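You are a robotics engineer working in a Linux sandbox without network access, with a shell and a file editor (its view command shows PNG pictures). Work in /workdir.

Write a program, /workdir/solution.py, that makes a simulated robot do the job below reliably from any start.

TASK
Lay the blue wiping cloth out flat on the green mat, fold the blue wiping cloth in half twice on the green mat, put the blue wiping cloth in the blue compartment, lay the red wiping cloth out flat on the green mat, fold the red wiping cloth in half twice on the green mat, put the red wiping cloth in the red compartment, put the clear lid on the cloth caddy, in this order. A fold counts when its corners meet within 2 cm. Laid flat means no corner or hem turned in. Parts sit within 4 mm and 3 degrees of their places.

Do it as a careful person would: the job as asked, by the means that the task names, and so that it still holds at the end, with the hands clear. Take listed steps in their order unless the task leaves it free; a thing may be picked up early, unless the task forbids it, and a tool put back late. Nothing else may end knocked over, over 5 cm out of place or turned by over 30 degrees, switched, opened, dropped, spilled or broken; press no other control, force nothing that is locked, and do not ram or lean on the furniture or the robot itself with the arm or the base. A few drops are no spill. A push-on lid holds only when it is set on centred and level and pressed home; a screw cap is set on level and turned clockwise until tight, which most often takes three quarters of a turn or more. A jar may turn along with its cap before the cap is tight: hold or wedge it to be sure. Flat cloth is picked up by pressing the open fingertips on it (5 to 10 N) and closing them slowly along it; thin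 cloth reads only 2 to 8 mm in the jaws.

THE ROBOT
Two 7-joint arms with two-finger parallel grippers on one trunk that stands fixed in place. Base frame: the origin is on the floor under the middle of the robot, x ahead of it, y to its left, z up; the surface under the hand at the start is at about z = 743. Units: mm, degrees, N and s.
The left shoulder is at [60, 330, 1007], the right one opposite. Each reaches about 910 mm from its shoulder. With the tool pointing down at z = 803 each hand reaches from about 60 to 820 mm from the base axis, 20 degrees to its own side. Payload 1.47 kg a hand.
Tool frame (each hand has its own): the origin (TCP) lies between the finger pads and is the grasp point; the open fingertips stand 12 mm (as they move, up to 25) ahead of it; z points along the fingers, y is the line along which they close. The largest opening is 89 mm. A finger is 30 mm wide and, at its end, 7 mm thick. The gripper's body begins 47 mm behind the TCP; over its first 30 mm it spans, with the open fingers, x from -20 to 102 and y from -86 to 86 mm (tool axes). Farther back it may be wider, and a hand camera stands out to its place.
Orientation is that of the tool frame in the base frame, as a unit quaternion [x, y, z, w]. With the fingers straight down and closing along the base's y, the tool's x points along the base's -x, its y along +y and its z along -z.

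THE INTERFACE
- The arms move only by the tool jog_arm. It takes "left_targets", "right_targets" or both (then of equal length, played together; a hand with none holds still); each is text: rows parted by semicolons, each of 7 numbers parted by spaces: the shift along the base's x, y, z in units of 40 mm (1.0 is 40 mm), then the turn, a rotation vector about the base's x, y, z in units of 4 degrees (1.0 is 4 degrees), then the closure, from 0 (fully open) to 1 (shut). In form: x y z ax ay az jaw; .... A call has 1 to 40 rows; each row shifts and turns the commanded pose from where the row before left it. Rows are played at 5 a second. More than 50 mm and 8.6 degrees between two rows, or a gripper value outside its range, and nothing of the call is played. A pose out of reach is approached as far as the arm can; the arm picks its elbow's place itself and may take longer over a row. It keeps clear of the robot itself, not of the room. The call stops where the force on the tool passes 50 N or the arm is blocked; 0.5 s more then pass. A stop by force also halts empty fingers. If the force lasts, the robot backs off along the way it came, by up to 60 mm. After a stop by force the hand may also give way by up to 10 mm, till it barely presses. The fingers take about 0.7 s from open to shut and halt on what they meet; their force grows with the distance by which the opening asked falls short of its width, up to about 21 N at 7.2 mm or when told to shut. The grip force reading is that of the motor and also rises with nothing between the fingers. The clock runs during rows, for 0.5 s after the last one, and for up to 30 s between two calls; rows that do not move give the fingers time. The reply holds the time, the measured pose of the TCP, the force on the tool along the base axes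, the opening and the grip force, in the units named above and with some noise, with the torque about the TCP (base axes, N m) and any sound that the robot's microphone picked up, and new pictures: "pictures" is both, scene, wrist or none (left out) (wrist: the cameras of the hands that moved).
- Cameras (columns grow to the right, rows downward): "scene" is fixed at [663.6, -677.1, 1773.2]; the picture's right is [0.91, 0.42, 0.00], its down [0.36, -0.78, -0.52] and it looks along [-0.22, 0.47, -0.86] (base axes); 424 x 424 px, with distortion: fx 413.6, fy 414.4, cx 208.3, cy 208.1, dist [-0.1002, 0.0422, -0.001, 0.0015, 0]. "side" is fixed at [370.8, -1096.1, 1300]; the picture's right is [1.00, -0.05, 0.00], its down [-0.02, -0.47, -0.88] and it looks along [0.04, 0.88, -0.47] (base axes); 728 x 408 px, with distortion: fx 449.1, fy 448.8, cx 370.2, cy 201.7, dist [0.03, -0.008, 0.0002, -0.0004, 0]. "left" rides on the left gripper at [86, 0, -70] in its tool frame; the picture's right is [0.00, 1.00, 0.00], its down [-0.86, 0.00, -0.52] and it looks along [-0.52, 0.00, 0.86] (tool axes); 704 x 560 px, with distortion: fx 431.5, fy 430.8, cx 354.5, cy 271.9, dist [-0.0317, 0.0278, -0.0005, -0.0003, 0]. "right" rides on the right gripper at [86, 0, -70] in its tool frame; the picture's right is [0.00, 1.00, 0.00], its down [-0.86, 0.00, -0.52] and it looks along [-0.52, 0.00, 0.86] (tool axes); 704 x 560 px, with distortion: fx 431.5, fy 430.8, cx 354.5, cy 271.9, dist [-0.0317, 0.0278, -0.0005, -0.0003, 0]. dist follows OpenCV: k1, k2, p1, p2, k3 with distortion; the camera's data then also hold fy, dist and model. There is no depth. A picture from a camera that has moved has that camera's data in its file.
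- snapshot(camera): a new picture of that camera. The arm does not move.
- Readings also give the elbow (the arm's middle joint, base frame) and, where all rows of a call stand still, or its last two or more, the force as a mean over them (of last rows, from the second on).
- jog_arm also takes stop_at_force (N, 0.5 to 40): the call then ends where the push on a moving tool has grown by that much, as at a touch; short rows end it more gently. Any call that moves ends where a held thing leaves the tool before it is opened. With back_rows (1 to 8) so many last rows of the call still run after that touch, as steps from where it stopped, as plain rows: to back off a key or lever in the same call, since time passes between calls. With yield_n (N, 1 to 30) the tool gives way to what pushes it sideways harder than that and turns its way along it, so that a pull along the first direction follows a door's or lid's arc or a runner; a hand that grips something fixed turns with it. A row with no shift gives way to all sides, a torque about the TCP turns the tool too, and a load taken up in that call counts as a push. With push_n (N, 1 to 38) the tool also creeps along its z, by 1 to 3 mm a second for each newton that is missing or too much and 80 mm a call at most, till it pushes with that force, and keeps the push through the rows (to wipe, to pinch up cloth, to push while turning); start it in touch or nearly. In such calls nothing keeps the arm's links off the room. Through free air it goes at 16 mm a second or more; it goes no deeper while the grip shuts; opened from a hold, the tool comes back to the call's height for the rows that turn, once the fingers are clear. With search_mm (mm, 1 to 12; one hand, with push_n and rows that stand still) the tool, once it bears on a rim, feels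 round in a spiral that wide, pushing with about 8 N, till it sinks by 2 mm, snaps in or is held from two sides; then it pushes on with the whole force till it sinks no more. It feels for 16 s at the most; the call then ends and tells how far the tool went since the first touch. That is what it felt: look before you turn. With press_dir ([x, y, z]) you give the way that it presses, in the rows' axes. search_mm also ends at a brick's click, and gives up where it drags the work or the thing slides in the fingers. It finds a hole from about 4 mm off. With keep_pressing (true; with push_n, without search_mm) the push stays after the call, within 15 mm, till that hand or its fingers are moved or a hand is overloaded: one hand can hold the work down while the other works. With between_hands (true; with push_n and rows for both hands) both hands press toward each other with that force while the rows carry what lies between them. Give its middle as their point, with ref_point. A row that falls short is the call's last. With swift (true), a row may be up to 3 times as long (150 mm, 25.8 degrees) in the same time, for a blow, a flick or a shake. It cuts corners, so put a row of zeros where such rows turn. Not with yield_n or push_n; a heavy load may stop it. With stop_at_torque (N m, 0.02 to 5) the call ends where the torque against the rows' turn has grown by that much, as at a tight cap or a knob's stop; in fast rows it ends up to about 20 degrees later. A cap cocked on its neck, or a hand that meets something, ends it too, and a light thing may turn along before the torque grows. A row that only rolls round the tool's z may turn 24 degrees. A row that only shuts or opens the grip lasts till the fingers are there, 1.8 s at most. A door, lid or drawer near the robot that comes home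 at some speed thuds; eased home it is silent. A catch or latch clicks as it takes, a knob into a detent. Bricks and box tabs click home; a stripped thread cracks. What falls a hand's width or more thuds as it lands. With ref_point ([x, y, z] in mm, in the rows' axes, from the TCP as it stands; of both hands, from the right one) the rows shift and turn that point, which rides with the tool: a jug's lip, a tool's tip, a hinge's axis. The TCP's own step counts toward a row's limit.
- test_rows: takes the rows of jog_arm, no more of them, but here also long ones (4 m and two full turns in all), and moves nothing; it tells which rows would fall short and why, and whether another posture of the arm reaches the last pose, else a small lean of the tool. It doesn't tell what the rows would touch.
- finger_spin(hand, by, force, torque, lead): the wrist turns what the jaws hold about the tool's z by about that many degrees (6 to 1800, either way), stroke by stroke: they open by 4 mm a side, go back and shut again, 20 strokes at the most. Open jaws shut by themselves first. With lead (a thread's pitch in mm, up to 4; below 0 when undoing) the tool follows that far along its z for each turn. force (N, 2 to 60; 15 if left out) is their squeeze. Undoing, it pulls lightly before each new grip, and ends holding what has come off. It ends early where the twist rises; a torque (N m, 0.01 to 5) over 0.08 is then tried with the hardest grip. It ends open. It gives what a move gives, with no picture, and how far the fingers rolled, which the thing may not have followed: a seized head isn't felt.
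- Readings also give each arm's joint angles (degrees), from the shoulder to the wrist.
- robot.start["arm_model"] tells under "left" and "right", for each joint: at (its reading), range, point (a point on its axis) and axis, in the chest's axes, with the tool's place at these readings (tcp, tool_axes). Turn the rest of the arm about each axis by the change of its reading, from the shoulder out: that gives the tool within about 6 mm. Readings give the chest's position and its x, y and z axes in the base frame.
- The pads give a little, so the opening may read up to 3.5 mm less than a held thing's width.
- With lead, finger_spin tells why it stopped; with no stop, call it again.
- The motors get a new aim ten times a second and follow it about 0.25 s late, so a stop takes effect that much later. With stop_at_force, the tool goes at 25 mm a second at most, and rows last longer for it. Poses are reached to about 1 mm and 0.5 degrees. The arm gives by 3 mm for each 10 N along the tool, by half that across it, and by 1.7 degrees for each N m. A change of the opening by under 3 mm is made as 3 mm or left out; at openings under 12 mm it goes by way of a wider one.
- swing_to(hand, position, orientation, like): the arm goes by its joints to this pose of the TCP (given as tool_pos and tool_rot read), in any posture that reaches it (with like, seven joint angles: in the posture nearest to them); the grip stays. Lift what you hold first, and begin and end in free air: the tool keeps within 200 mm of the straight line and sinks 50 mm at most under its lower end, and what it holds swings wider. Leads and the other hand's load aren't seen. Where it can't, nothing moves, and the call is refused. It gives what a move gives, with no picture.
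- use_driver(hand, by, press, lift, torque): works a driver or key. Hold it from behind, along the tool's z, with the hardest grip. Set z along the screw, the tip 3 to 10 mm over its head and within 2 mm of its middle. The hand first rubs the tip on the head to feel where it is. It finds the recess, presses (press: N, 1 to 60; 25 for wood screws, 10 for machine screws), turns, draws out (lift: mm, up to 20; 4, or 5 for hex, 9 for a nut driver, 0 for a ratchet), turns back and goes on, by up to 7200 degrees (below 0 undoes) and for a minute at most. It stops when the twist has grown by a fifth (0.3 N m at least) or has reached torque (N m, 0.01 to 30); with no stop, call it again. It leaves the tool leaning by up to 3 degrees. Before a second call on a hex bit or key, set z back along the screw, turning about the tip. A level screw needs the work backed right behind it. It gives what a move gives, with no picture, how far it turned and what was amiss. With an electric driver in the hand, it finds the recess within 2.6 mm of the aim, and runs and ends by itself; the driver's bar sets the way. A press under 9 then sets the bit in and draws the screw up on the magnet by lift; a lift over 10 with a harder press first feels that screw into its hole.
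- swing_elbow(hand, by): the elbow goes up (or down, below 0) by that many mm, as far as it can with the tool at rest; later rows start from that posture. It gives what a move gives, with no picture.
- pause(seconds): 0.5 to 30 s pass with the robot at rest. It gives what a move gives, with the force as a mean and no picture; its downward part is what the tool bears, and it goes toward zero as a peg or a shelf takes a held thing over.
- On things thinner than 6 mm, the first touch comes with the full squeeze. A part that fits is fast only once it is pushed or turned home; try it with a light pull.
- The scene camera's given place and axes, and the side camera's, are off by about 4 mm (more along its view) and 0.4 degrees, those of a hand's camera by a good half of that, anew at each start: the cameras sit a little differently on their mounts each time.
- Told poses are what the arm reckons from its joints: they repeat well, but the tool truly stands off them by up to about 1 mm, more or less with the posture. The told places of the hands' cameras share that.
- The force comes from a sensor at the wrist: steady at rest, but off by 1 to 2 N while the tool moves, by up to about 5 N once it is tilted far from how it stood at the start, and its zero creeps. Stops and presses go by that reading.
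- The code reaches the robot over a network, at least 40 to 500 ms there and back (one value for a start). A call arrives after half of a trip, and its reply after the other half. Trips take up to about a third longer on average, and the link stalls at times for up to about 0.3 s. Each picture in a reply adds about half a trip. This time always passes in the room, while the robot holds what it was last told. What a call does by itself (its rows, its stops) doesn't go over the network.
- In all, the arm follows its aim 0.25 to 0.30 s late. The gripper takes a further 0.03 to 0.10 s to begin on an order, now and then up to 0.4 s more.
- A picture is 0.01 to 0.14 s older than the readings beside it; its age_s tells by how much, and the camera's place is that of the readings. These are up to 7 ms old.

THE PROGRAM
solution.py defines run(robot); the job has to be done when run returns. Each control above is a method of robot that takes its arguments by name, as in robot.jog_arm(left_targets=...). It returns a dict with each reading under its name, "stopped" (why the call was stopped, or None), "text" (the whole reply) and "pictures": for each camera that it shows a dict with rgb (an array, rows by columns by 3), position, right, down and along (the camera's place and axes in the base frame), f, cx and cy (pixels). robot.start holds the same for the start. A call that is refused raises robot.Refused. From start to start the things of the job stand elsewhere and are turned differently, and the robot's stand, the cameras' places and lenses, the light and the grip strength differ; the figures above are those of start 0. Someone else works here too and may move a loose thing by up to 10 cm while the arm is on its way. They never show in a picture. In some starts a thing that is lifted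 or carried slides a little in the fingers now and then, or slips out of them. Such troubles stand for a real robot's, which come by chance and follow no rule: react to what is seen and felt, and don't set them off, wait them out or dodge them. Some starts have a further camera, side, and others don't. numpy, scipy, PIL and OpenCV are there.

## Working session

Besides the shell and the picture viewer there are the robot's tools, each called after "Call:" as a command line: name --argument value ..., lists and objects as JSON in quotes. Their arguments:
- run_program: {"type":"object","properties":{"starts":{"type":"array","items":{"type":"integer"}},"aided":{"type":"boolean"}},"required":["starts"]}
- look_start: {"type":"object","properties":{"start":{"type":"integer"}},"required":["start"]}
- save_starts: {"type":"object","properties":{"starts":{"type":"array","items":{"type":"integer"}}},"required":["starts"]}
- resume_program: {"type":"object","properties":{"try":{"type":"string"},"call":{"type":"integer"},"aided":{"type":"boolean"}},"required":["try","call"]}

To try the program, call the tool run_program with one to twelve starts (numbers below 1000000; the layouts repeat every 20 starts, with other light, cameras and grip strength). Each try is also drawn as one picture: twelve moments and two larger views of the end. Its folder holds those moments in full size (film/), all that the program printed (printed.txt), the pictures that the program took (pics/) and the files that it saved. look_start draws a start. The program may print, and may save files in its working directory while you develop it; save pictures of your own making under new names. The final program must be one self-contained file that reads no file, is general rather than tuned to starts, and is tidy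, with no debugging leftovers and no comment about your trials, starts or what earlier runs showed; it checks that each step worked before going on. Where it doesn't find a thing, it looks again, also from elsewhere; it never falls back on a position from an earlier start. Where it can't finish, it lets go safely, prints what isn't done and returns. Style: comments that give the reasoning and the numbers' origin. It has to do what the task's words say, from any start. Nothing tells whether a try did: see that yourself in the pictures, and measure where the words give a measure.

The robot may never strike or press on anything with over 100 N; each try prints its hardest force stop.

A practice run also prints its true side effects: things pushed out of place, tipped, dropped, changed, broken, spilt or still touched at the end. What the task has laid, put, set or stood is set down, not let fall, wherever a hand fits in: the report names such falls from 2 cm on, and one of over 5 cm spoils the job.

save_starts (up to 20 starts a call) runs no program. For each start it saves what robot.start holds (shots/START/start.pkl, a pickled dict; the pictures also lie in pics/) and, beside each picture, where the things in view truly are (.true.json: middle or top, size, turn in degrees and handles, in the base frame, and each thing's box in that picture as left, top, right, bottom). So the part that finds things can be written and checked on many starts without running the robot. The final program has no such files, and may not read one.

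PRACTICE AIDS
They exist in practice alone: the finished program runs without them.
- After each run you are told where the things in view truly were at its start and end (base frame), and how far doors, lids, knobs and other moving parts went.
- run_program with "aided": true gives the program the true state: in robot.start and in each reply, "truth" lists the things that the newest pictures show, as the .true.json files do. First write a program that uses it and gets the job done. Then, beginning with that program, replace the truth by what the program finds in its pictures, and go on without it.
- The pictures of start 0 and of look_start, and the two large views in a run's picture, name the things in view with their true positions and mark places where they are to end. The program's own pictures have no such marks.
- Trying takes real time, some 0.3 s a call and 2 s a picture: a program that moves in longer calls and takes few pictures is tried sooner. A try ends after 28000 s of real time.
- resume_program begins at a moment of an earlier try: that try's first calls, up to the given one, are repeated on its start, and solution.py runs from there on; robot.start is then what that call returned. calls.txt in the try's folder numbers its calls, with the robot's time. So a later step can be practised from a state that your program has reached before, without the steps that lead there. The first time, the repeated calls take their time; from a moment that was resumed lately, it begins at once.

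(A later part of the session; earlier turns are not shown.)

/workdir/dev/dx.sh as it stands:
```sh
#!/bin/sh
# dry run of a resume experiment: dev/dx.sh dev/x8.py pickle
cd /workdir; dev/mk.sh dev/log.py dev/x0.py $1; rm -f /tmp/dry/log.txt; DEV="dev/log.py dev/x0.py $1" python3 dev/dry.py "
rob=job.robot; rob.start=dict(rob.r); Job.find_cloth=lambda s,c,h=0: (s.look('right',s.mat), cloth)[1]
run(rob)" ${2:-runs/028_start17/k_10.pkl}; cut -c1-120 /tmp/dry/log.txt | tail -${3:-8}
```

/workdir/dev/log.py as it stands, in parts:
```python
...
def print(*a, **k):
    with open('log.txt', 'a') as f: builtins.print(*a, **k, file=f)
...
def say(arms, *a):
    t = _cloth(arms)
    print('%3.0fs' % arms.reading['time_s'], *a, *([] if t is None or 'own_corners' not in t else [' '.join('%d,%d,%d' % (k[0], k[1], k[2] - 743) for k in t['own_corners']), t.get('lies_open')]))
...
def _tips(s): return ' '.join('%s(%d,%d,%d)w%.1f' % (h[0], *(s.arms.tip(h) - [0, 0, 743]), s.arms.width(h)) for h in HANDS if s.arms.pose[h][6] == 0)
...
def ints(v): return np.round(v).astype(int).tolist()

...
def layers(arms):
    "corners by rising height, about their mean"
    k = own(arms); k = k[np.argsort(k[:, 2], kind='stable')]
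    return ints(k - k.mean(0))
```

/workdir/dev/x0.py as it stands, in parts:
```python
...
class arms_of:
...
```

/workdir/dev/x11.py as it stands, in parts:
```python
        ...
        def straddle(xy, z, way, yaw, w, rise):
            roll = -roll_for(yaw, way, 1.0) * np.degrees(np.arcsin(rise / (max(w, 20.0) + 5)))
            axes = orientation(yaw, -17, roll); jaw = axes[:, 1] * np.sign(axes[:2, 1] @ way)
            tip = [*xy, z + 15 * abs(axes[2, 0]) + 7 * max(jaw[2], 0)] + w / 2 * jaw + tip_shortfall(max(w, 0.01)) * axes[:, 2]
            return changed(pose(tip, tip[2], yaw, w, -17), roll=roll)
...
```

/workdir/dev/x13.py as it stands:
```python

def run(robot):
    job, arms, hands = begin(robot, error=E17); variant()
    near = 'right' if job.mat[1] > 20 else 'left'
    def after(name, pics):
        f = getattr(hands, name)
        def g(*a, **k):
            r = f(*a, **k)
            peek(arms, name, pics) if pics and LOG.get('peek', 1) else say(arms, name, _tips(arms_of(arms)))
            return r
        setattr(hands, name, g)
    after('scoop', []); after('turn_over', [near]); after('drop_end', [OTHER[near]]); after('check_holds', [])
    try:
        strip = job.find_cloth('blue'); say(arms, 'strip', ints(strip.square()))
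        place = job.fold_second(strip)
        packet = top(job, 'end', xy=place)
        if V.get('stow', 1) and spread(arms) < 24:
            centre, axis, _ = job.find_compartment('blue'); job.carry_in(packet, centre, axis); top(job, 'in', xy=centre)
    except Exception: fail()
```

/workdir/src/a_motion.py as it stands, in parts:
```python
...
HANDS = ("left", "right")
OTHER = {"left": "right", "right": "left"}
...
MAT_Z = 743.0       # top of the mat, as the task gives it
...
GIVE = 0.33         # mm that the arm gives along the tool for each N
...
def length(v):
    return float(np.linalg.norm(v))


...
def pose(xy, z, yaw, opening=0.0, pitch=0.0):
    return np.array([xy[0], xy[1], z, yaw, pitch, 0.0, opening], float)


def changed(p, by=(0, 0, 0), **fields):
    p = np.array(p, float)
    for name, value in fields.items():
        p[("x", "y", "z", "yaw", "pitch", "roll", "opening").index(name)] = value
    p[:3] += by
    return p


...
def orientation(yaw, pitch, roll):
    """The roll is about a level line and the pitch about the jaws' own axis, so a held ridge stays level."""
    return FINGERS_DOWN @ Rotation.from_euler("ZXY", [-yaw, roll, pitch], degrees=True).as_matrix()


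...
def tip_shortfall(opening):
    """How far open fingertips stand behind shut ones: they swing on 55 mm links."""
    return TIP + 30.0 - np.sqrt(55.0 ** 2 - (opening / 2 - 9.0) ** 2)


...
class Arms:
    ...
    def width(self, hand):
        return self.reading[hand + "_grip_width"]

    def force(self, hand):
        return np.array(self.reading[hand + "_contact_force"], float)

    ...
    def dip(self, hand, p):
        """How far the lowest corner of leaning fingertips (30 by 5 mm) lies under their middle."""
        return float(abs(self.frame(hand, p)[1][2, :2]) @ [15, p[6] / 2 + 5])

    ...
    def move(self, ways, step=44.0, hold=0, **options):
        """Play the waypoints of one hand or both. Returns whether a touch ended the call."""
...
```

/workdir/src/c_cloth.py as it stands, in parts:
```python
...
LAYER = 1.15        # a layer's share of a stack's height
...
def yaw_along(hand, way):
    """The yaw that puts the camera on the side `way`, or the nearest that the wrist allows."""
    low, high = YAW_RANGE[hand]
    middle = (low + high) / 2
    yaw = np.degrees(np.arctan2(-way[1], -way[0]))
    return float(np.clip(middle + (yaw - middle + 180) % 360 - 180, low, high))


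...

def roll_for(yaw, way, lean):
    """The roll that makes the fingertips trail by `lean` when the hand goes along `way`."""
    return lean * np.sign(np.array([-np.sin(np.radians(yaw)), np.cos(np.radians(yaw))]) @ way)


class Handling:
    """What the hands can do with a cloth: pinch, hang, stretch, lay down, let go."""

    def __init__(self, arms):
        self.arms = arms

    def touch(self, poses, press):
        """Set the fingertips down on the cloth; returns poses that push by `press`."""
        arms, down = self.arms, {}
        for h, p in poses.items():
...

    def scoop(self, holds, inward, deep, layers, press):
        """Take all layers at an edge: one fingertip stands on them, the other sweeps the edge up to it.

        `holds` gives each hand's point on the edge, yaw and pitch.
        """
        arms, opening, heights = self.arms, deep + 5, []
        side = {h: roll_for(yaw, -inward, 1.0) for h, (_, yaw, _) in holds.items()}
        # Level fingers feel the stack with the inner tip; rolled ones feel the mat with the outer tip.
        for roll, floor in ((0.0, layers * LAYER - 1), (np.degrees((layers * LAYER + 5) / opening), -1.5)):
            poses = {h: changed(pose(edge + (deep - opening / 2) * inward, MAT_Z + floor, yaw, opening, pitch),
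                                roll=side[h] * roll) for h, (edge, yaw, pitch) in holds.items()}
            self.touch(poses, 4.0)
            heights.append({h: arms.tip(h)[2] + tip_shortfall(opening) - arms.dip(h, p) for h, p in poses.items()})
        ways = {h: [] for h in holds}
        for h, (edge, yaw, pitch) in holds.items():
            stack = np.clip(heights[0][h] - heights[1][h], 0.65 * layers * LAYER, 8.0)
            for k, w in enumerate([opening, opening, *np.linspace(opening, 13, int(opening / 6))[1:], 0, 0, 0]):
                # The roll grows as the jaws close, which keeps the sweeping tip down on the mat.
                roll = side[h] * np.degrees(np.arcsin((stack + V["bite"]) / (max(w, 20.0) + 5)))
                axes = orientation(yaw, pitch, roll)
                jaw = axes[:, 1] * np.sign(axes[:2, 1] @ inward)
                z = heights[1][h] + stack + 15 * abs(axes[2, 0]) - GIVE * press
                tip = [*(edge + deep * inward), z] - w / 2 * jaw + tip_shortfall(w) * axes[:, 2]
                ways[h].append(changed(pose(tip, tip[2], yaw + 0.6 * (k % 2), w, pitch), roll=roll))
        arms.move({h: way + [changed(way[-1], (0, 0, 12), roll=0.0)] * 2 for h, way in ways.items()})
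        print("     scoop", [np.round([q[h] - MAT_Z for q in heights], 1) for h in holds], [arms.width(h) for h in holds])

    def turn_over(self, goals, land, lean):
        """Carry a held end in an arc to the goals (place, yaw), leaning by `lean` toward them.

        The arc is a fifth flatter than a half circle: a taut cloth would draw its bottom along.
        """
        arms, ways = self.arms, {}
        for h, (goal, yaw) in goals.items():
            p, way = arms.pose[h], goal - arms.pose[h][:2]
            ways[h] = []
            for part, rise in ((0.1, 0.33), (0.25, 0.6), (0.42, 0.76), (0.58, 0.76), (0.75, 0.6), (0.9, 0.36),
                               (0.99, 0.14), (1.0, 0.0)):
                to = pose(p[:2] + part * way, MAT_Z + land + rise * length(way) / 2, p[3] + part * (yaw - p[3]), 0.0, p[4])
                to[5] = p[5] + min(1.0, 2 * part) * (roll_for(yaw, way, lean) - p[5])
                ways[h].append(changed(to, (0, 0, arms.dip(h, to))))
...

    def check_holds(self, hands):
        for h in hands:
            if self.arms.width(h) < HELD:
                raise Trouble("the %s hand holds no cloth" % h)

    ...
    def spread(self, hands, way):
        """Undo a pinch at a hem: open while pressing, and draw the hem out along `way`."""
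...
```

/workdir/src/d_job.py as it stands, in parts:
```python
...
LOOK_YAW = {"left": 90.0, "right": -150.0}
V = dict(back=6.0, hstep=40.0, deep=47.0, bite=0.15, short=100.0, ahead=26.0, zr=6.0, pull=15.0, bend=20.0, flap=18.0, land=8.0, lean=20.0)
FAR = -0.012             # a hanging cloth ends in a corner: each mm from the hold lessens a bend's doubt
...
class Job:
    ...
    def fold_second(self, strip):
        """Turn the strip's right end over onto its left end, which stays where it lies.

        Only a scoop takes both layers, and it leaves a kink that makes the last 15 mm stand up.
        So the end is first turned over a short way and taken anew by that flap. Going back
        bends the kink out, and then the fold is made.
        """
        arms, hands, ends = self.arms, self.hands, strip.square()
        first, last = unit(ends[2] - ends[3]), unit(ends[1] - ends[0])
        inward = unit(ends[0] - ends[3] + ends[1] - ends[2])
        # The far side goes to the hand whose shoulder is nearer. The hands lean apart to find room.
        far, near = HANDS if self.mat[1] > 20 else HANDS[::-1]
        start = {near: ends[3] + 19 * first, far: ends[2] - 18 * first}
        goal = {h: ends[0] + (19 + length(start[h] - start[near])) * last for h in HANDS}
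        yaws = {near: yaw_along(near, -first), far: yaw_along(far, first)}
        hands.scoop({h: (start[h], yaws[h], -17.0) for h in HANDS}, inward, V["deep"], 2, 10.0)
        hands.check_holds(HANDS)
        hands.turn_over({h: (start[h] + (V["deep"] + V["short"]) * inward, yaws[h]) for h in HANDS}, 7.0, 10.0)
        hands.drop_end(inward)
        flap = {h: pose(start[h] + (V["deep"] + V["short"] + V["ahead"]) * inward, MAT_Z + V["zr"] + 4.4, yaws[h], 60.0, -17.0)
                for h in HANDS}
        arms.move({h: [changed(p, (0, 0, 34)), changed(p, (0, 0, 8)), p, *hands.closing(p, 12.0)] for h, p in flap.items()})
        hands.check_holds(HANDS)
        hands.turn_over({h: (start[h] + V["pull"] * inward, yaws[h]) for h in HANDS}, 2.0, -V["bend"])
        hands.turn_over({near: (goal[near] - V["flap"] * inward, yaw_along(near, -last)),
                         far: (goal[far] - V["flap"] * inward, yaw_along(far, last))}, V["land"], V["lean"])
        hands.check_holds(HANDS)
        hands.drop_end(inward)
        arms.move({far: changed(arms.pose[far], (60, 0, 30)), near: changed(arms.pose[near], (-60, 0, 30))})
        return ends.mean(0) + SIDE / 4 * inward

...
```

View /workdir/t.png

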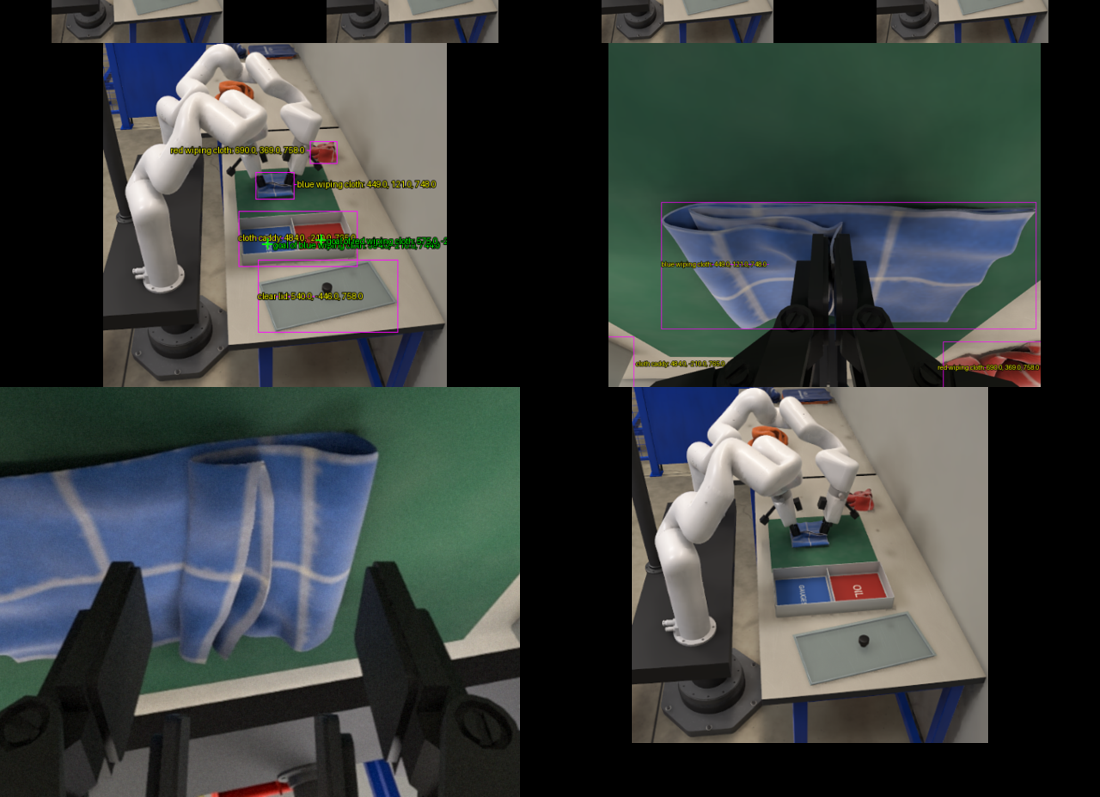

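```bash
cd /workdir && python3 - <<'E'
s=open('src/d_job.py').read()
s=s.replace('''for h, p in flap.items()})
        hands.check_holds(HANDS)
''','''for h, p in flap.items()})
''').replace('''V["land"], V["lean"])
        hands.check_holds(HANDS)
''','''V["land"], V["lean"])
''')
open('src/d_job.py','w').write(s)
s=open('dev/x13.py').read()
s=s.replace("""            r = f(*a, **k)
""","""            if name == 'turn_over': say(arms, '  before', _tips(arms_of(arms)))
            r = f(*a, **k)
""").replace("after('turn_over', [near]); after('drop_end', [OTHER[near]]); after('check_holds', [])","after('turn_over', HANDS); after('drop_end', [OTHER[near]])")
open('dev/x13.py','w').write(s)
E
echo "deep=47" > dev/queue.txt; dev/dx.sh dev/x13.py runs/028_start17/k_10.pkl 3
```

```text
uns/028_start17/k_10.pkl ok 0s
 39s drop_end  388,-51,6 385,-51,1 384,222,1 384,221,3 0.5
 45s pic 3 right 388,-51,6 385,-51,1 384,222,1 384,221,3 0.5
 45s end SPREAD 273 [[0, 1, -2], [-3, 0, -5]] 388,-51,6 385,-51,1 384,222,1 384,221,3 0.5
```

Call:
resume_program --try "028_start17" --call 57 --aided true

```text
start 17: the program ran to its end; ended at 220 s after 41 calls; force stops 0; side effects: none; picture: runs/067_start17/film.png
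truly, at the start (base frame, mm): blue wiping cloth middle [405.0, 321.0, 760.0], its own corners [[373.0, 414.0, 741.0], [381.0, 323.0, 741.0], [357.0, 247.0, 753.0], [505.0, 359.0, 742.0]], 28% lying open; green mat top [489.0, 95.0, 743.0], turned -90.0 degrees; blue compartment top [394.0, -210.0, 744.0], turned -90.0 degrees; red wiping cloth middle [690.0, 369.0, 758.0], its own corners [[601.0, 394.0, 756.0], [668.0, 355.0, 741.0], [662.0, 307.0, 744.0], [713.0, 466.0, 741.0]], 24% lying open; red compartment top [575.0, -210.0, 744.0], turned -90.0 degrees; clear lid middle [540.0, -446.0, 758.0], turned 99.0 degrees; cloth caddy middle [484.0, -210.0, 765.0], turned -90.0 degrees
truly, at the end (base frame, mm): blue wiping cloth middle [393.0, -220.0, 751.0], its own corners [[339.0, -153.0, 762.0], [336.0, -162.0, 754.0], [324.0, -156.0, 745.0], [325.0, -157.0, 748.0]], 24% lying open; green mat top [489.0, 95.0, 743.0], turned -90.0 degrees; blue compartment top [393.0, -210.0, 744.0], turned -90.0 degrees; red wiping cloth middle [690.0, 369.0, 758.0], its own corners [[601.0, 394.0, 756.0], [668.0, 355.0, 741.0], [662.0, 307.0, 744.0], [713.0, 466.0, 741.0]], 24% lying open; red compartment top [574.0, -210.0, 744.0], turned -90.0 degrees; clear lid middle [540.0, -446.0, 758.0], turned 99.0 degrees; cloth caddy middle [484.0, -210.0, 765.0], turned -90.0 degrees
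```

```bash
cd /workdir && cat runs/067_start17/log.txt
```

```text
clock 13:34:56
VARIANT deep=47
147s pic 1 right 388,-51,6 385,-51,1 384,222,1 384,221,3 0.5
     seen sides [134, 275, 137, 269] cut 5 dent 3 skew -4 area 0.479 at [454, 87] +0
147s strip [[384, 222], [521, 225], [523, -49], [386, -51]] 388,-51,6 385,-51,1 384,222,1 384,221,3 0.5
147s >> fold_second 388,-51,6 385,-51,1 384,222,1 384,221,3 0.5
     scoop [array([ 1.1, -0.2]), array([ 2.2, -0.2])] [10.9, 6.5]
166s scoop l(503,-2,13)w10.9 r(405,-3,15)w6.5 389,-7,13 388,-6,5 387,220,1 386,220,3 0.42
166s   before l(503,-2,13)w10.9 r(405,-3,15)w6.5 389,-7,13 388,-6,5 387,220,1 386,220,3 0.42
168s turn_over l(502,97,11)w10.9 r(404,97,15)w2.7 388,96,19 386,94,9 387,221,1 387,220,3 0.31
171s drop_end  387,108,22 389,93,28 386,221,1 386,220,3 0.33
174s   before l(504,123,13)w0.0 r(402,122,14)w3.1 383,121,7 388,121,16 377,222,1 377,221,3 0.33
177s turn_over l(504,-34,7)w0.0 r(405,-34,9)w3.1 385,-39,1 391,-35,11 370,210,1 370,209,3 0.48
177s   before l(504,-34,7)w0.0 r(405,-34,9)w3.1 385,-39,1 391,-35,11 370,210,1 370,209,3 0.48
182s turn_over l(502,207,13)w0.0 r(403,205,14)w3.1 384,201,6 389,205,16 369,212,1 369,212,5 0.26
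184s drop_end  382,200,13 383,207,16 369,212,1 369,211,4 0.26
191s pic 2 right 382,200,13 383,207,16 369,212,1 369,211,4 0.26
191s end SPREAD 21 [[0, 1, -3], [-1, -7, -3]] 382,200,13 383,207,16 369,212,1 369,211,4 0.26
194s pic 3 right 382,200,13 383,207,16 369,212,1 369,211,4 0.26
194s >> carry_in 382,200,13 383,207,16 369,212,1 369,211,4 0.26
     scoop [array([3.3, 0.1])] [8.2]
209s scoop r(441,123,13)w8.2 379,197,14 379,204,18 367,209,1 367,208,4 0.21
220s pic 4 right 339,-153,19 336,-162,11 324,-156,2 325,-157,5 0.24
220s in SPREAD 23 [[-1, 1, -3], [-3, -9, -8]] 339,-153,19 336,-162,11 324,-156,2 325,-157,5 0.24
```

View /workdir/runs/067_start17/crops.png

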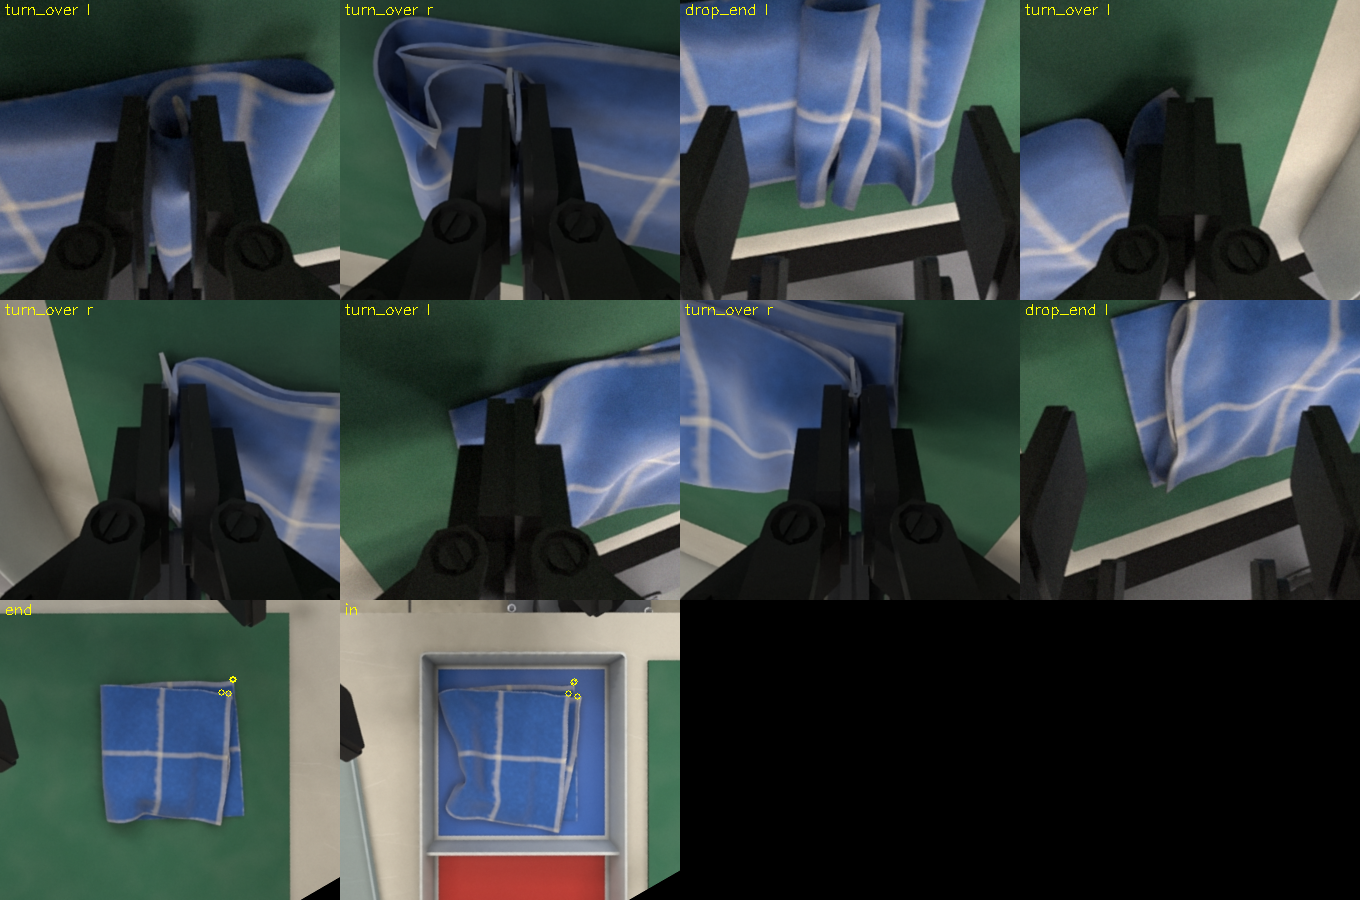

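```bash
cd /workdir
python3 - <<'E'
s=open('src/c_cloth.py').read()
a=s.index("    def scoop(self"); b=s.index("    def check_holds")
s=s[:a]+'''    def scoop(self, holds, inward, deep, layers, press):
        """Take all layers at an edge: one fingertip stands on them, the other sweeps the edge up to it.

        `holds` gives each hand's point on the edge, yaw and pitch.
        """
        arms, opening, heights = self.arms, deep + 5, []
        # Level fingers feel the stack with the inner tip; rolled ones feel the mat with the outer tip.
        for drop, floor in ((0.0, layers * LAYER - 1), (layers * LAYER + 5, -1.5)):
            poses = {h: straddle([*(edge + deep * inward), 0], -inward, yaw, pitch, opening, -drop)
                     for h, (edge, yaw, pitch) in holds.items()}
            self.touch({h: changed(p, z=MAT_Z + floor) for h, p in poses.items()}, 4.0)
            heights.append({h: arms.tip(h)[2] + tip_shortfall(opening) - arms.dip(h, p) for h, p in poses.items()})
        ways = {}
        for h, (edge, yaw, pitch) in holds.items():
            stack = np.clip(heights[0][h] - heights[1][h], 0.65 * layers * LAYER, 8.0)
            anchor = [*(edge + deep * inward), heights[1][h] + stack - GIVE * press]
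            way = [straddle(anchor, -inward, yaw + 0.6 * (k % 2), pitch, w, -stack - V["bite"])
                   for k, w in enumerate([opening, opening, *np.linspace(opening, 13, int(opening / 6))[1:], 0, 0, 0])]
            ways[h] = way + [changed(way[-1], (0, 0, 12), roll=0.0)] * 2
        arms.move(ways)
        print("     scoop", [np.round([q[h] - MAT_Z for q in heights], 1) for h in holds], [arms.width(h) for h in holds])

    def turn_over(self, goals, land, lean):
        """Carry a held end in an arc to the goals (place, yaw), leaning by `lean` toward them.

        The arc is a fifth flatter than a half circle: a taut cloth would draw its bottom along.
        """
        arms, ways = self.arms, {}
        for h, (goal, yaw) in goals.items():
            p, way = arms.pose[h], goal - arms.pose[h][:2]
            ways[h] = []
            for part, rise in ((0.1, 0.33), (0.25, 0.6), (0.42, 0.76), (0.58, 0.76), (0.75, 0.6), (0.9, 0.36),
                               (0.99, 0.14), (1.0, 0.0)):
                to = pose(p[:2] + part * way, MAT_Z + land + rise * length(way) / 2, p[3] + part * (yaw - p[3]), 0.0, p[4])
                to[5] = min(1.0, 2 * part) * roll_for(yaw, way, lean)
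                ways[h].append(changed(to, (0, 0, arms.dip(h, to))))
        arms.move(ways, 26.0, hold=1)

    def drop_end(self, way):
        """Open and rise, so that the end in the jaws falls over forward."""
        arms = self.arms
        arms.move({h: [changed(p, (*(u * way), up), opening=w, yaw=p[3] + 0.6 * (k % 2)) for k, (u, up, w) in
                       enumerate(((0, 1, 13), (0, 3, 20), (1, 9, 22), (3, 20, 22), (4, 40, 22)))]
                   for h, p in arms.pose.items()})

    def iron(self, anchors, way, reach):
        """One fingertip holds a packet down, the other pushes its standing end over and presses it flat."""
        ways = {}
        for h, xy in anchors.items():
            yaw, pitch = self.arms.pose[h][3:5]
            steps = [(40, 0, 3), (40, 0, 3), (8, 0, 3), (-1, 0, 3), *((-1, w, 3) for w in np.linspace(13, reach, 5)),
                     *[(-2.5, reach, -0.5)] * V["hold"], (8, reach, 0), (45, reach, 0)]
            ways[h] = [straddle([*xy, MAT_Z + V["stack"] + up], way, yaw + 0.6 * (k % 2), pitch, w, rise)
                       for k, (up, w, rise) in enumerate(steps)]
        self.arms.move({h: w[:-2] for h, w in ways.items()}, 22.0)
        self.check_holds([])
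        self.arms.move({h: w[-2:] for h, w in ways.items()}, 22.0)

'''+s[b:]
s=s.replace('''class Handling:
''','''def straddle(anchor, way, yaw, pitch, opening, rise):
    """The pose that has one fingertip at `anchor`, and the other one along `way` from it, `rise` higher."""
    roll = -roll_for(yaw, way, np.degrees(np.arcsin(rise / (max(opening, 20.0) + 5))))
    axes = orientation(yaw, pitch, roll)
    jaw = axes[:, 1] * np.sign(axes[:2, 1] @ way)
    # Of a leaning fingertip, 30 by 7 mm, it is the lowest corner that stands at the anchor's height.
    tip = anchor + opening / 2 * jaw + tip_shortfall(opening) * axes[:, 2]
    return changed(pose(tip, tip[2] + 15 * abs(axes[2, 0]) + 7 * max(jaw[2], 0), yaw, opening, pitch), roll=roll)


class Handling:
''')
s=s.replace('''def roll_for(yaw, way, lean):''','''def roll_for(yaw, way, lean):''')
open('src/c_cloth.py','w').write(s)
s=open('src/d_job.py').read()
a=s.index("        hands.scoop({h: (start[h]"); b=s.index("        arms.move({far: changed(arms.pose[far], (60, 0, 30))")
s=s[:a]+'''        hands.scoop({h: (start[h], yaws[h], -17.0) for h in HANDS}, inward, V["deep"], 2, V["spress"])
        hands.check_holds(HANDS)
        goal = {h: xy - (V["deep"] - V["over"]) * inward for h, xy in goal.items()}
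        hands.turn_over({near: (goal[near], yaw_along(near, -last)), far: (goal[far], yaw_along(far, last))}, V["land"], V["lean"])
        hands.check_holds(HANDS)
        hands.drop_end(inward)
        hands.iron({h: xy - 10 * inward for h, xy in goal.items()}, inward, V["deep"] + V["reach"])
'''+s[b:]
s=s.replace('''Only a scoop takes both layers, and it leaves a kink that makes the last 15 mm stand up.
        So the end is first turned over a short way and taken anew by that flap. Going back
        bends the kink out, and then the fold is made.''','''Only a scoop takes both layers. It leaves a kink that makes the last 15 mm stand up,
        so that end is ironed afterward.''')
a=s.index("V = dict("); b=s.index("FAR = ")
s=s[:a]+'V = dict(back=6.0, hstep=40.0, deep=34.0, spress=12.0, bite=0.15, over=3.0, land=8.0, lean=25.0, stack=4.0, reach=-3.0, hold=4)\n'+s[b:]
open('src/d_job.py','w').write(s)
s=open('dev/x13.py').read()
s=s.replace("after('scoop', []); after('turn_over', HANDS); after('drop_end', [OTHER[near]])","after('scoop', [near]); after('turn_over', [near]); after('drop_end', [OTHER[near]]); after('iron', HANDS); after('check_holds', [])").replace("            if name == 'turn_over': say(arms, '  before', _tips(arms_of(arms)))\n","            if name == 'check_holds': print('    F', [ints(arms.force(h)) for h in HANDS])\n").replace("spread(arms) < 24","spread(arms) < 22")
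open('dev/x13.py','w').write(s)
E
echo "deep=34" > dev/queue.txt; dev/dx.sh dev/x13.py runs/028_start17/k_10.pkl 16
```

```text
uns/028_start17/k_10.pkl ok 0s
  5s pic 2 right 388,-51,6 385,-51,1 384,222,1 384,221,3 0.5
  5s strip [[384, 223], [521, 226], [523, -49], [387, -51]] 388,-51,6 385,-51,1 384,222,1 384,221,3 0.5
  5s >> fold_second 388,-51,6 385,-51,1 384,222,1 384,221,3 0.5
     scoop [array([-11.2,  -8.2]), array([-16.8, -18.9])] [2.0, 2.0]
 22s scoop l(505,-15,6)w2.0 r(405,-16,6)w2.0 388,-51,6 385,-51,1 384,222,1 384,221,3 0.5
    F [[0, 0, 2], [0, 0, 33]]
 22s check_holds l(505,-15,6)w2.0 r(405,-16,6)w2.0 388,-51,6 385,-51,1 384,222,1 384,221,3 0.5
 26s turn_over l(503,194,14)w2.0 r(403,191,14)w2.0 388,-51,6 385,-51,1 384,222,1 384,221,3 0.5
    F [[0, 0, 0], [0, 0, 0]]
 26s check_holds l(503,194,14)w2.0 r(403,191,14)w2.0 388,-51,6 385,-51,1 384,222,1 384,221,3 0.5
 27s drop_end  388,-51,6 385,-51,1 384,222,1 384,221,3 0.5
    F [[0, 0, 2], [0, 0, 2]]
 31s check_holds  388,-51,6 385,-51,1 384,222,1 384,221,3 0.5
 33s iron  388,-51,6 385,-51,1 384,222,1 384,221,3 0.5
 39s pic 3 right 388,-51,6 385,-51,1 384,222,1 384,221,3 0.5
 39s end SPREAD 273 [[0, 1, -2], [-3, 0, -5]] 388,-51,6 385,-51,1 384,222,1 384,221,3 0.5
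```

```bash
cd /workdir && cat dev/dry.py | head -70; python3 - <<'E'
exec(open('/workdir/src/a_motion.py').read()); exec(open('/workdir/src/c_cloth.py').read())
for yaw in (1,181):
  for r in (0,-7.3,3): print(straddle([400,0,0], np.array([0,-1.]), yaw, -17, 39, r).round(1))
E
```

```text
import sys, glob, pickle, traceback, os
sys.path.insert(0, '/workdir/dev'); from mock import Mock
exec(''.join(open(f).read() for f in sorted(glob.glob('/workdir/src/*.py'))))
if os.environ.get('DEV'):
    os.makedirs('/tmp/dry', exist_ok=True); sys.argv[2:] = [os.path.abspath(f) for f in sys.argv[2:]]
    _src = ''.join(open(f).read() for f in os.environ['DEV'].split()); os.chdir('/tmp/dry'); _print = print; exec(_src); _dprint = print
import builtins
def load(f):
    shot, t, tips, col, T = pickle.load(open(f, 'rb'))
    rob = Mock(); rob.r['truth'] = rob.start['truth'] = T; job = Job(rob); rob.shot = shot
    if os.environ.get('DEV'): LOG['arms'] = job.arms; LOG['colour'] = col
    s = f.split('_start')[1].split('/')[0]
    import json
    job.mat = np.array(next(x for x in json.load(open('/workdir/shots/%d/pics/000_scene.true.json' % (int(s) % 20)))['things'] if x['name'] == 'green mat')['top'][:2])
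    job.mat_size = np.array([380., 350]); job.middle = job.mat + [-12.0, np.clip(-0.1 * job.mat[1], -8, 8)]
    job.look('right', job.mat)
    return job, job.cloth_in(TopView(shot, job.mat), col), t
if __name__ == '__main__':
  for f in sys.argv[2:]:
    job, cloth, t = load(f)
    try:
        t0 = job.arms.reading['time_s']
        exec(sys.argv[1]); builtins.print(f[-24:], 'ok %.0fs' % (job.arms.reading['time_s'] - t0))
    except Exception: builtins.print(f[-24:], ''.join(traceback.format_exc().splitlines(True)[-4:]))
[400.5 -19.5   3.9   1.  -17.    0.   39. ]
[400.5 -19.1   0.6   1.  -17.   -9.6  39. ]
[400.5 -19.5   5.7   1.  -17.    3.9  39. ]
[400.2 -19.5   3.9 181.  -17.   -0.   39. ]
[400.2 -19.1   0.6 181.  -17.    9.6  39. ]
[400.2 -19.5   5.7 181.  -17.   -3.9  39. ]
```

```bash
cd /workdir && cat dev/mock.py | head -60; grep -n "heights.append" -B8 -A3 solution.py | head -30
```

```text
"""Offline stand-in: integrates rows, has a floor, hands out stored pictures."""
import pickle, glob, numpy as np
from scipy.spatial.transform import Rotation as Ro
class Mock:
    class Refused(Exception): pass
    def __init__(s, start=0):
        s.start = pickle.load(open('/workdir/shots/%d/start.pkl' % start, 'rb')); s.r = {k: v for k, v in s.start.items() if k != 'pictures'}
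        s.p = {h: np.array(s.r[h + '_tool_pos']) for h in ('left', 'right')}; s.R = {h: Ro.from_quat(s.r[h + '_tool_rot']) for h in s.p}
        s.yaw = dict.fromkeys(s.p, 0.0); s.shot = None; s.floor = 745.0
    def jog_arm(s, **k):
        n = 0
        for h in s.p:
            if h + '_targets' not in k: continue
            rows = np.array([[float(v) for v in r.split()] for r in k[h + '_targets'].split(';')]); n = len(rows)
            assert n <= 40 and np.isfinite(rows).all()
            for r in rows:
                assert np.linalg.norm(r[:3]) * 40 <= 50 and 0 <= r[6] <= 1 and (np.linalg.norm(r[3:6]) * 4 <= 8.6 or not r[:5].any()), r
                s.p[h] = s.p[h] + r[:3] * 40; s.R[h] = Ro.from_rotvec(r[3:6] * 4, degrees=True) * s.R[h]; s.yaw[h] += r[5] * 4
            w = max(89 * (1 - rows[-1][6]), 2.0); A = s.R[h].as_matrix()
            tip = s.p[h][2] + A[2, 2] * (np.sqrt(55 ** 2 - (w / 2 - 9) ** 2) - 30) - 15 * abs(A[2, 0])
            f = max(0, s.floor - tip) / 0.33
            s.r.update({h + '_tool_pos': list(s.p[h] + [0, 0, f * 0.33]), h + '_tool_rot': list(s.R[h].as_quat()), h + '_grip_width': w, h + '_contact_force': [0, 0, f],
                        h + '_joint angles': [0] * 6 + [(1 if h == 'left' else -1) * s.yaw[h] - 135]})
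        s.r['time_s'] += 0.2 * n + 0.7
        return dict(s.r, stopped=None)
    def swing_elbow(s, **k): return dict(s.r, stopped=None)
    pause = swing_elbow
    def snapshot(s, camera): return dict(s.r, pictures={camera: s.shot})
    def swing_to(s, hand, position, orientation, like):
        s.p[hand] = np.array(position); s.R[hand] = Ro.from_quat(orientation); s.yaw[hand] = 0.0
        s.r.update({hand + '_tool_pos': list(position), hand + '_tool_rot': list(orientation), hand + '_joint angles': list(like)})
        return dict(s.r, stopped=None)
794-        `holds` gives each hand's point on the edge, yaw and pitch.
795-        """
796-        arms, opening, heights = self.arms, deep + 5, []
797-        # Level fingers feel the stack with the inner tip; rolled ones feel the mat with the outer tip.
798-        for drop, floor in ((0.0, layers * LAYER - 1), (layers * LAYER + 5, -1.5)):
799-            poses = {h: straddle([*(edge + deep * inward), 0], -inward, yaw, pitch, opening, -drop)
800-                     for h, (edge, yaw, pitch) in holds.items()}
801-            self.touch({h: changed(p, z=MAT_Z + floor) for h, p in poses.items()}, 4.0)
802:            heights.append({h: arms.tip(h)[2] + tip_shortfall(opening) - arms.dip(h, p) for h, p in poses.items()})
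803-        ways = {}
804-        for h, (edge, yaw, pitch) in holds.items():
805-            stack = np.clip(heights[0][h] - heights[1][h], 0.65 * layers * LAYER, 8.0)
```

```bash
cd /workdir && python3 - <<'E'
s=open('src/c_cloth.py').read()
s=s.replace('''            poses = {h: straddle([*(edge + deep * inward), 0], -inward, yaw, pitch, opening, -drop)
                     for h, (edge, yaw, pitch) in holds.items()}
            self.touch({h: changed(p, z=MAT_Z + floor) for h, p in poses.items()}, 4.0)
''','''            poses = {h: changed(straddle([*(edge + deep * inward), MAT_Z], -inward, yaw, pitch, opening, -drop), z=MAT_Z + floor)
                     for h, (edge, yaw, pitch) in holds.items()}
            self.touch(poses, 4.0)
''')
open('src/c_cloth.py','w').write(s)
E
echo "deep=34" > dev/queue.txt; dev/dx.sh dev/x13.py runs/028_start17/k_10.pkl 13 | head -4
```

```text
uns/028_start17/k_10.pkl ok 0s
     scoop [array([ 2., -2.]), array([ 2., -2.])] [2.0, 2.0]
 22s scoop l(505,-15,14)w2.0 r(405,-16,14)w2.0 388,-51,6 385,-51,1 384,222,1 384,221,3 0.5
    F [[0, 0, 0], [0, 0, 0]]
```

Call:
resume_program --try "028_start17" --call 57 --aided true

```text
start 17: the program ran to its end; ended at 181 s after 21 calls; force stops 0; side effects: none; picture: runs/068_start17/film.png
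truly, at the start (base frame, mm): blue wiping cloth middle [405.0, 321.0, 760.0], its own corners [[373.0, 414.0, 741.0], [381.0, 323.0, 741.0], [357.0, 247.0, 753.0], [505.0, 359.0, 742.0]], 28% lying open; green mat top [489.0, 95.0, 743.0], turned -90.0 degrees; blue compartment top [394.0, -210.0, 744.0], turned -90.0 degrees; red wiping cloth middle [690.0, 369.0, 758.0], its own corners [[601.0, 394.0, 756.0], [668.0, 355.0, 741.0], [662.0, 307.0, 744.0], [713.0, 466.0, 741.0]], 24% lying open; red compartment top [575.0, -210.0, 744.0], turned -90.0 degrees; clear lid middle [540.0, -446.0, 758.0], turned 99.0 degrees; cloth caddy middle [484.0, -210.0, 765.0], turned -90.0 degrees
truly, at the end (base frame, mm): blue wiping cloth middle [453.0, 154.0, 747.0], its own corners [[386.0, 223.0, 746.0], [480.0, 104.0, 755.0], [380.0, 219.0, 744.0], [380.0, 219.0, 746.0]], 26% lying open; green mat top [489.0, 95.0, 743.0], turned -90.0 degrees; blue compartment top [394.0, -210.0, 744.0], turned -90.0 degrees; red wiping cloth middle [690.0, 369.0, 758.0], its own corners [[601.0, 394.0, 756.0], [668.0, 355.0, 741.0], [662.0, 307.0, 744.0], [713.0, 466.0, 741.0]], 24% lying open; red compartment top [575.0, -210.0, 744.0], turned -90.0 degrees; clear lid middle [540.0, -446.0, 758.0], turned 99.0 degrees; cloth caddy middle [484.0, -210.0, 765.0], turned -90.0 degrees
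```

```bash
cd /workdir && cat runs/068_start17/log.txt
```

```text
clock 13:45:43
VARIANT deep=34
147s pic 1 right 388,-51,6 385,-51,1 384,222,1 384,221,3 0.5
     seen sides [135, 275, 137, 269] cut 5 dent 3 skew -5 area 0.480 at [454, 87] +0
147s strip [[384, 222], [521, 225], [523, -49], [387, -51]] 388,-51,6 385,-51,1 384,222,1 384,221,3 0.5
147s >> fold_second 388,-51,6 385,-51,1 384,222,1 384,221,3 0.5
     scoop [array([ 0.8, -0.2]), array([ 2. , -0.3])] [4.1, 1.7]
162s scoop l(505,-15,12)w4.1 r(405,-16,14)w1.7 401,-17,23 390,-48,1 385,218,1 384,217,3 0.46
    F [[-1, 0, 0], [1, 0, 0]]
162s check_holds l(505,-15,12)w4.1 r(405,-16,14)w1.7 401,-18,23 389,-48,1 385,218,1 384,217,3 0.46
166s turn_over l(503,193,13)w4.1 r(402,192,14)w1.7 398,195,22 477,101,13 381,220,1 381,220,4 0.26
    F [[0, 1, 1], [0, 0, 0]]
166s check_holds l(503,193,13)w4.1 r(402,192,14)w1.7 398,195,23 477,100,13 381,220,1 381,220,4 0.26
169s drop_end  390,223,5 477,100,13 382,220,1 382,220,3 0.26
    F [[-1, 0, 4], [0, 0, 3]]
173s check_holds  388,223,2 480,104,12 381,220,1 381,218,2 0.26
174s iron  386,223,3 480,104,12 380,219,1 380,219,3 0.26
181s pic 2 right 386,223,3 480,104,12 380,219,1 380,219,3 0.26
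181s end SPREAD 153 [[0, 0, -2], [-94, 119, -9]] 386,223,3 480,104,12 380,219,1 380,219,3 0.26
```

View /workdir/runs/068_start17/crops.png

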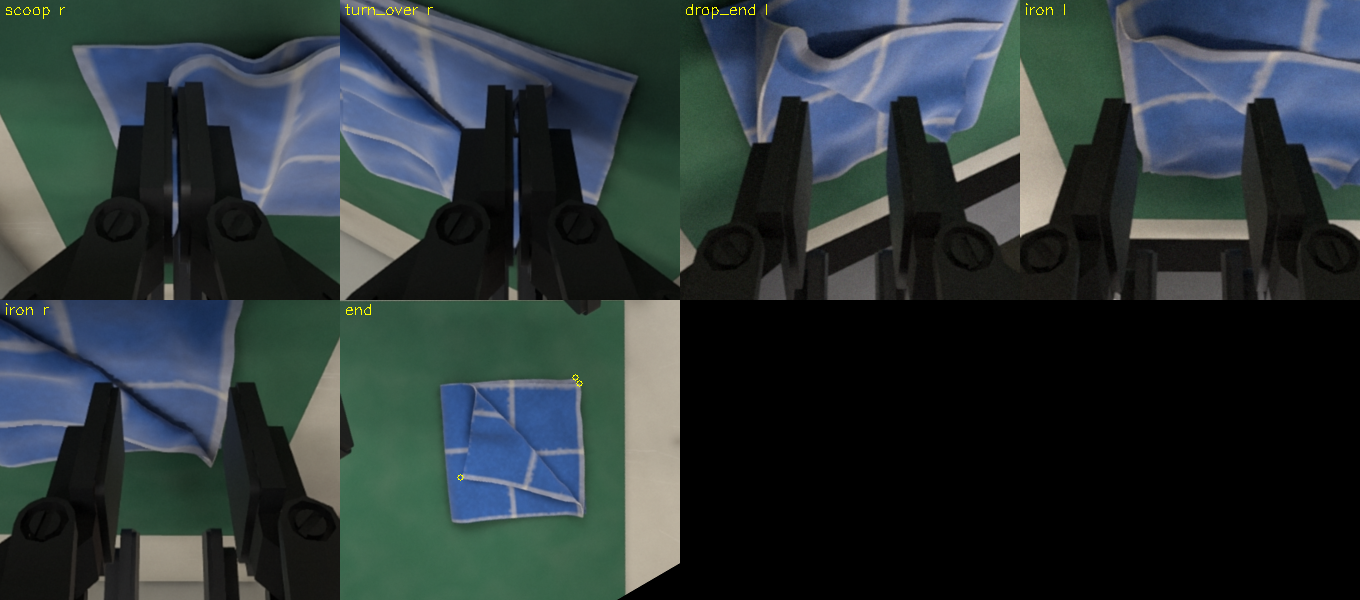

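```bash
cd /workdir; echo "deep=47, spress=10, lean=35, land=8, reach=-4, hold=6" > dev/queue.txt
```

```text
(no output)
```

Call:
resume_program --try "028_start17" --call 57 --aided true

```text
start 17: the program ran to its end; ended at 205 s after 32 calls; force stops 0; side effects: none; picture: runs/069_start17/film.png
truly, at the start (base frame, mm): blue wiping cloth middle [405.0, 321.0, 760.0], its own corners [[373.0, 414.0, 741.0], [381.0, 323.0, 741.0], [357.0, 247.0, 753.0], [505.0, 359.0, 742.0]], 28% lying open; green mat top [489.0, 95.0, 743.0], turned -90.0 degrees; blue compartment top [394.0, -210.0, 744.0], turned -90.0 degrees; red wiping cloth middle [690.0, 369.0, 758.0], its own corners [[601.0, 394.0, 756.0], [668.0, 355.0, 741.0], [662.0, 307.0, 744.0], [713.0, 466.0, 741.0]], 24% lying open; red compartment top [575.0, -210.0, 744.0], turned -90.0 degrees; clear lid middle [540.0, -446.0, 758.0], turned 99.0 degrees; cloth caddy middle [484.0, -210.0, 765.0], turned -90.0 degrees
truly, at the end (base frame, mm): blue wiping cloth middle [445.0, 163.0, 748.0], its own corners [[374.0, 222.0, 760.0], [374.0, 209.0, 757.0], [375.0, 222.0, 744.0], [375.0, 221.0, 746.0]], 25% lying open; green mat top [489.0, 95.0, 743.0], turned -90.0 degrees; blue compartment top [394.0, -210.0, 744.0], turned -90.0 degrees; red wiping cloth middle [690.0, 369.0, 758.0], its own corners [[601.0, 394.0, 756.0], [668.0, 355.0, 741.0], [662.0, 307.0, 744.0], [713.0, 466.0, 741.0]], 24% lying open; red compartment top [575.0, -210.0, 744.0], turned -90.0 degrees; clear lid middle [540.0, -446.0, 758.0], turned 99.0 degrees; cloth caddy middle [484.0, -210.0, 765.0], turned -90.0 degrees
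```

```bash
cd /workdir && cat runs/069_start17/log.txt
```

```text
clock 13:50:21
VARIANT deep=47, spress=10, lean=35, land=8, reach=-4, hold=6
147s pic 1 right 388,-51,6 385,-51,1 384,222,1 384,221,3 0.5
     seen sides [134, 275, 137, 269] cut 5 dent 3 skew -4 area 0.479 at [454, 87] +0
147s strip [[384, 222], [521, 225], [523, -49], [386, -51]] 388,-51,6 385,-51,1 384,222,1 384,221,3 0.5
147s >> fold_second 388,-51,6 385,-51,1 384,222,1 384,221,3 0.5
     scoop [array([ 1.4, -0.4]), array([ 2.2, -0. ])] [11.2, 3.1]
167s scoop l(504,-2,13)w11.2 r(404,-3,15)w3.1 386,-5,20 386,-5,11 385,221,1 385,220,3 0.42
    F [[0, 0, 0], [0, 0, 0]]
167s check_holds l(504,-2,13)w11.2 r(404,-3,15)w3.1 386,-5,20 386,-5,11 385,221,1 385,220,3 0.42
171s turn_over l(502,181,14)w11.2 r(402,179,14)w3.1 384,180,19 384,176,12 382,218,1 382,217,3 0.25
    F [[-1, 0, 0], [0, 0, 1]]
171s check_holds l(502,181,14)w11.2 r(402,179,14)w3.1 384,180,19 384,176,12 382,218,1 382,217,3 0.25
173s drop_end  382,209,24 379,200,18 382,219,1 382,218,3 0.25
    F [[-1, 0, 3], [0, 0, 4]]
178s check_holds  379,222,2 379,204,17 381,218,1 381,218,1 0.26
179s iron  378,218,17 378,206,13 380,218,1 380,217,3 0.26
186s pic 2 right 378,218,17 378,206,13 380,218,1 380,217,3 0.26
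186s end SPREAD 17 [[0, 1, -2], [0, -12, -4]] 378,218,17 378,206,13 380,218,1 380,217,3 0.26
189s pic 3 right 378,218,17 378,206,13 380,218,1 380,217,3 0.26
189s >> carry_in 378,218,17 378,206,13 380,218,1 380,217,3 0.26
     scoop [array([ 3.7, -0.2])] [3.7]
203s scoop r(449,127,13)w3.7 374,221,18 374,208,14 374,221,1 375,220,3 0.22
                                               ~~~~~~~~~~~~~~~~^^^^^^^^
  File "solution.py", line 1278, in take_packet
    raise Trouble("the fingers hold only a part of the packet")
<run_path>.Trouble: the fingers hold only a part of the packet
```

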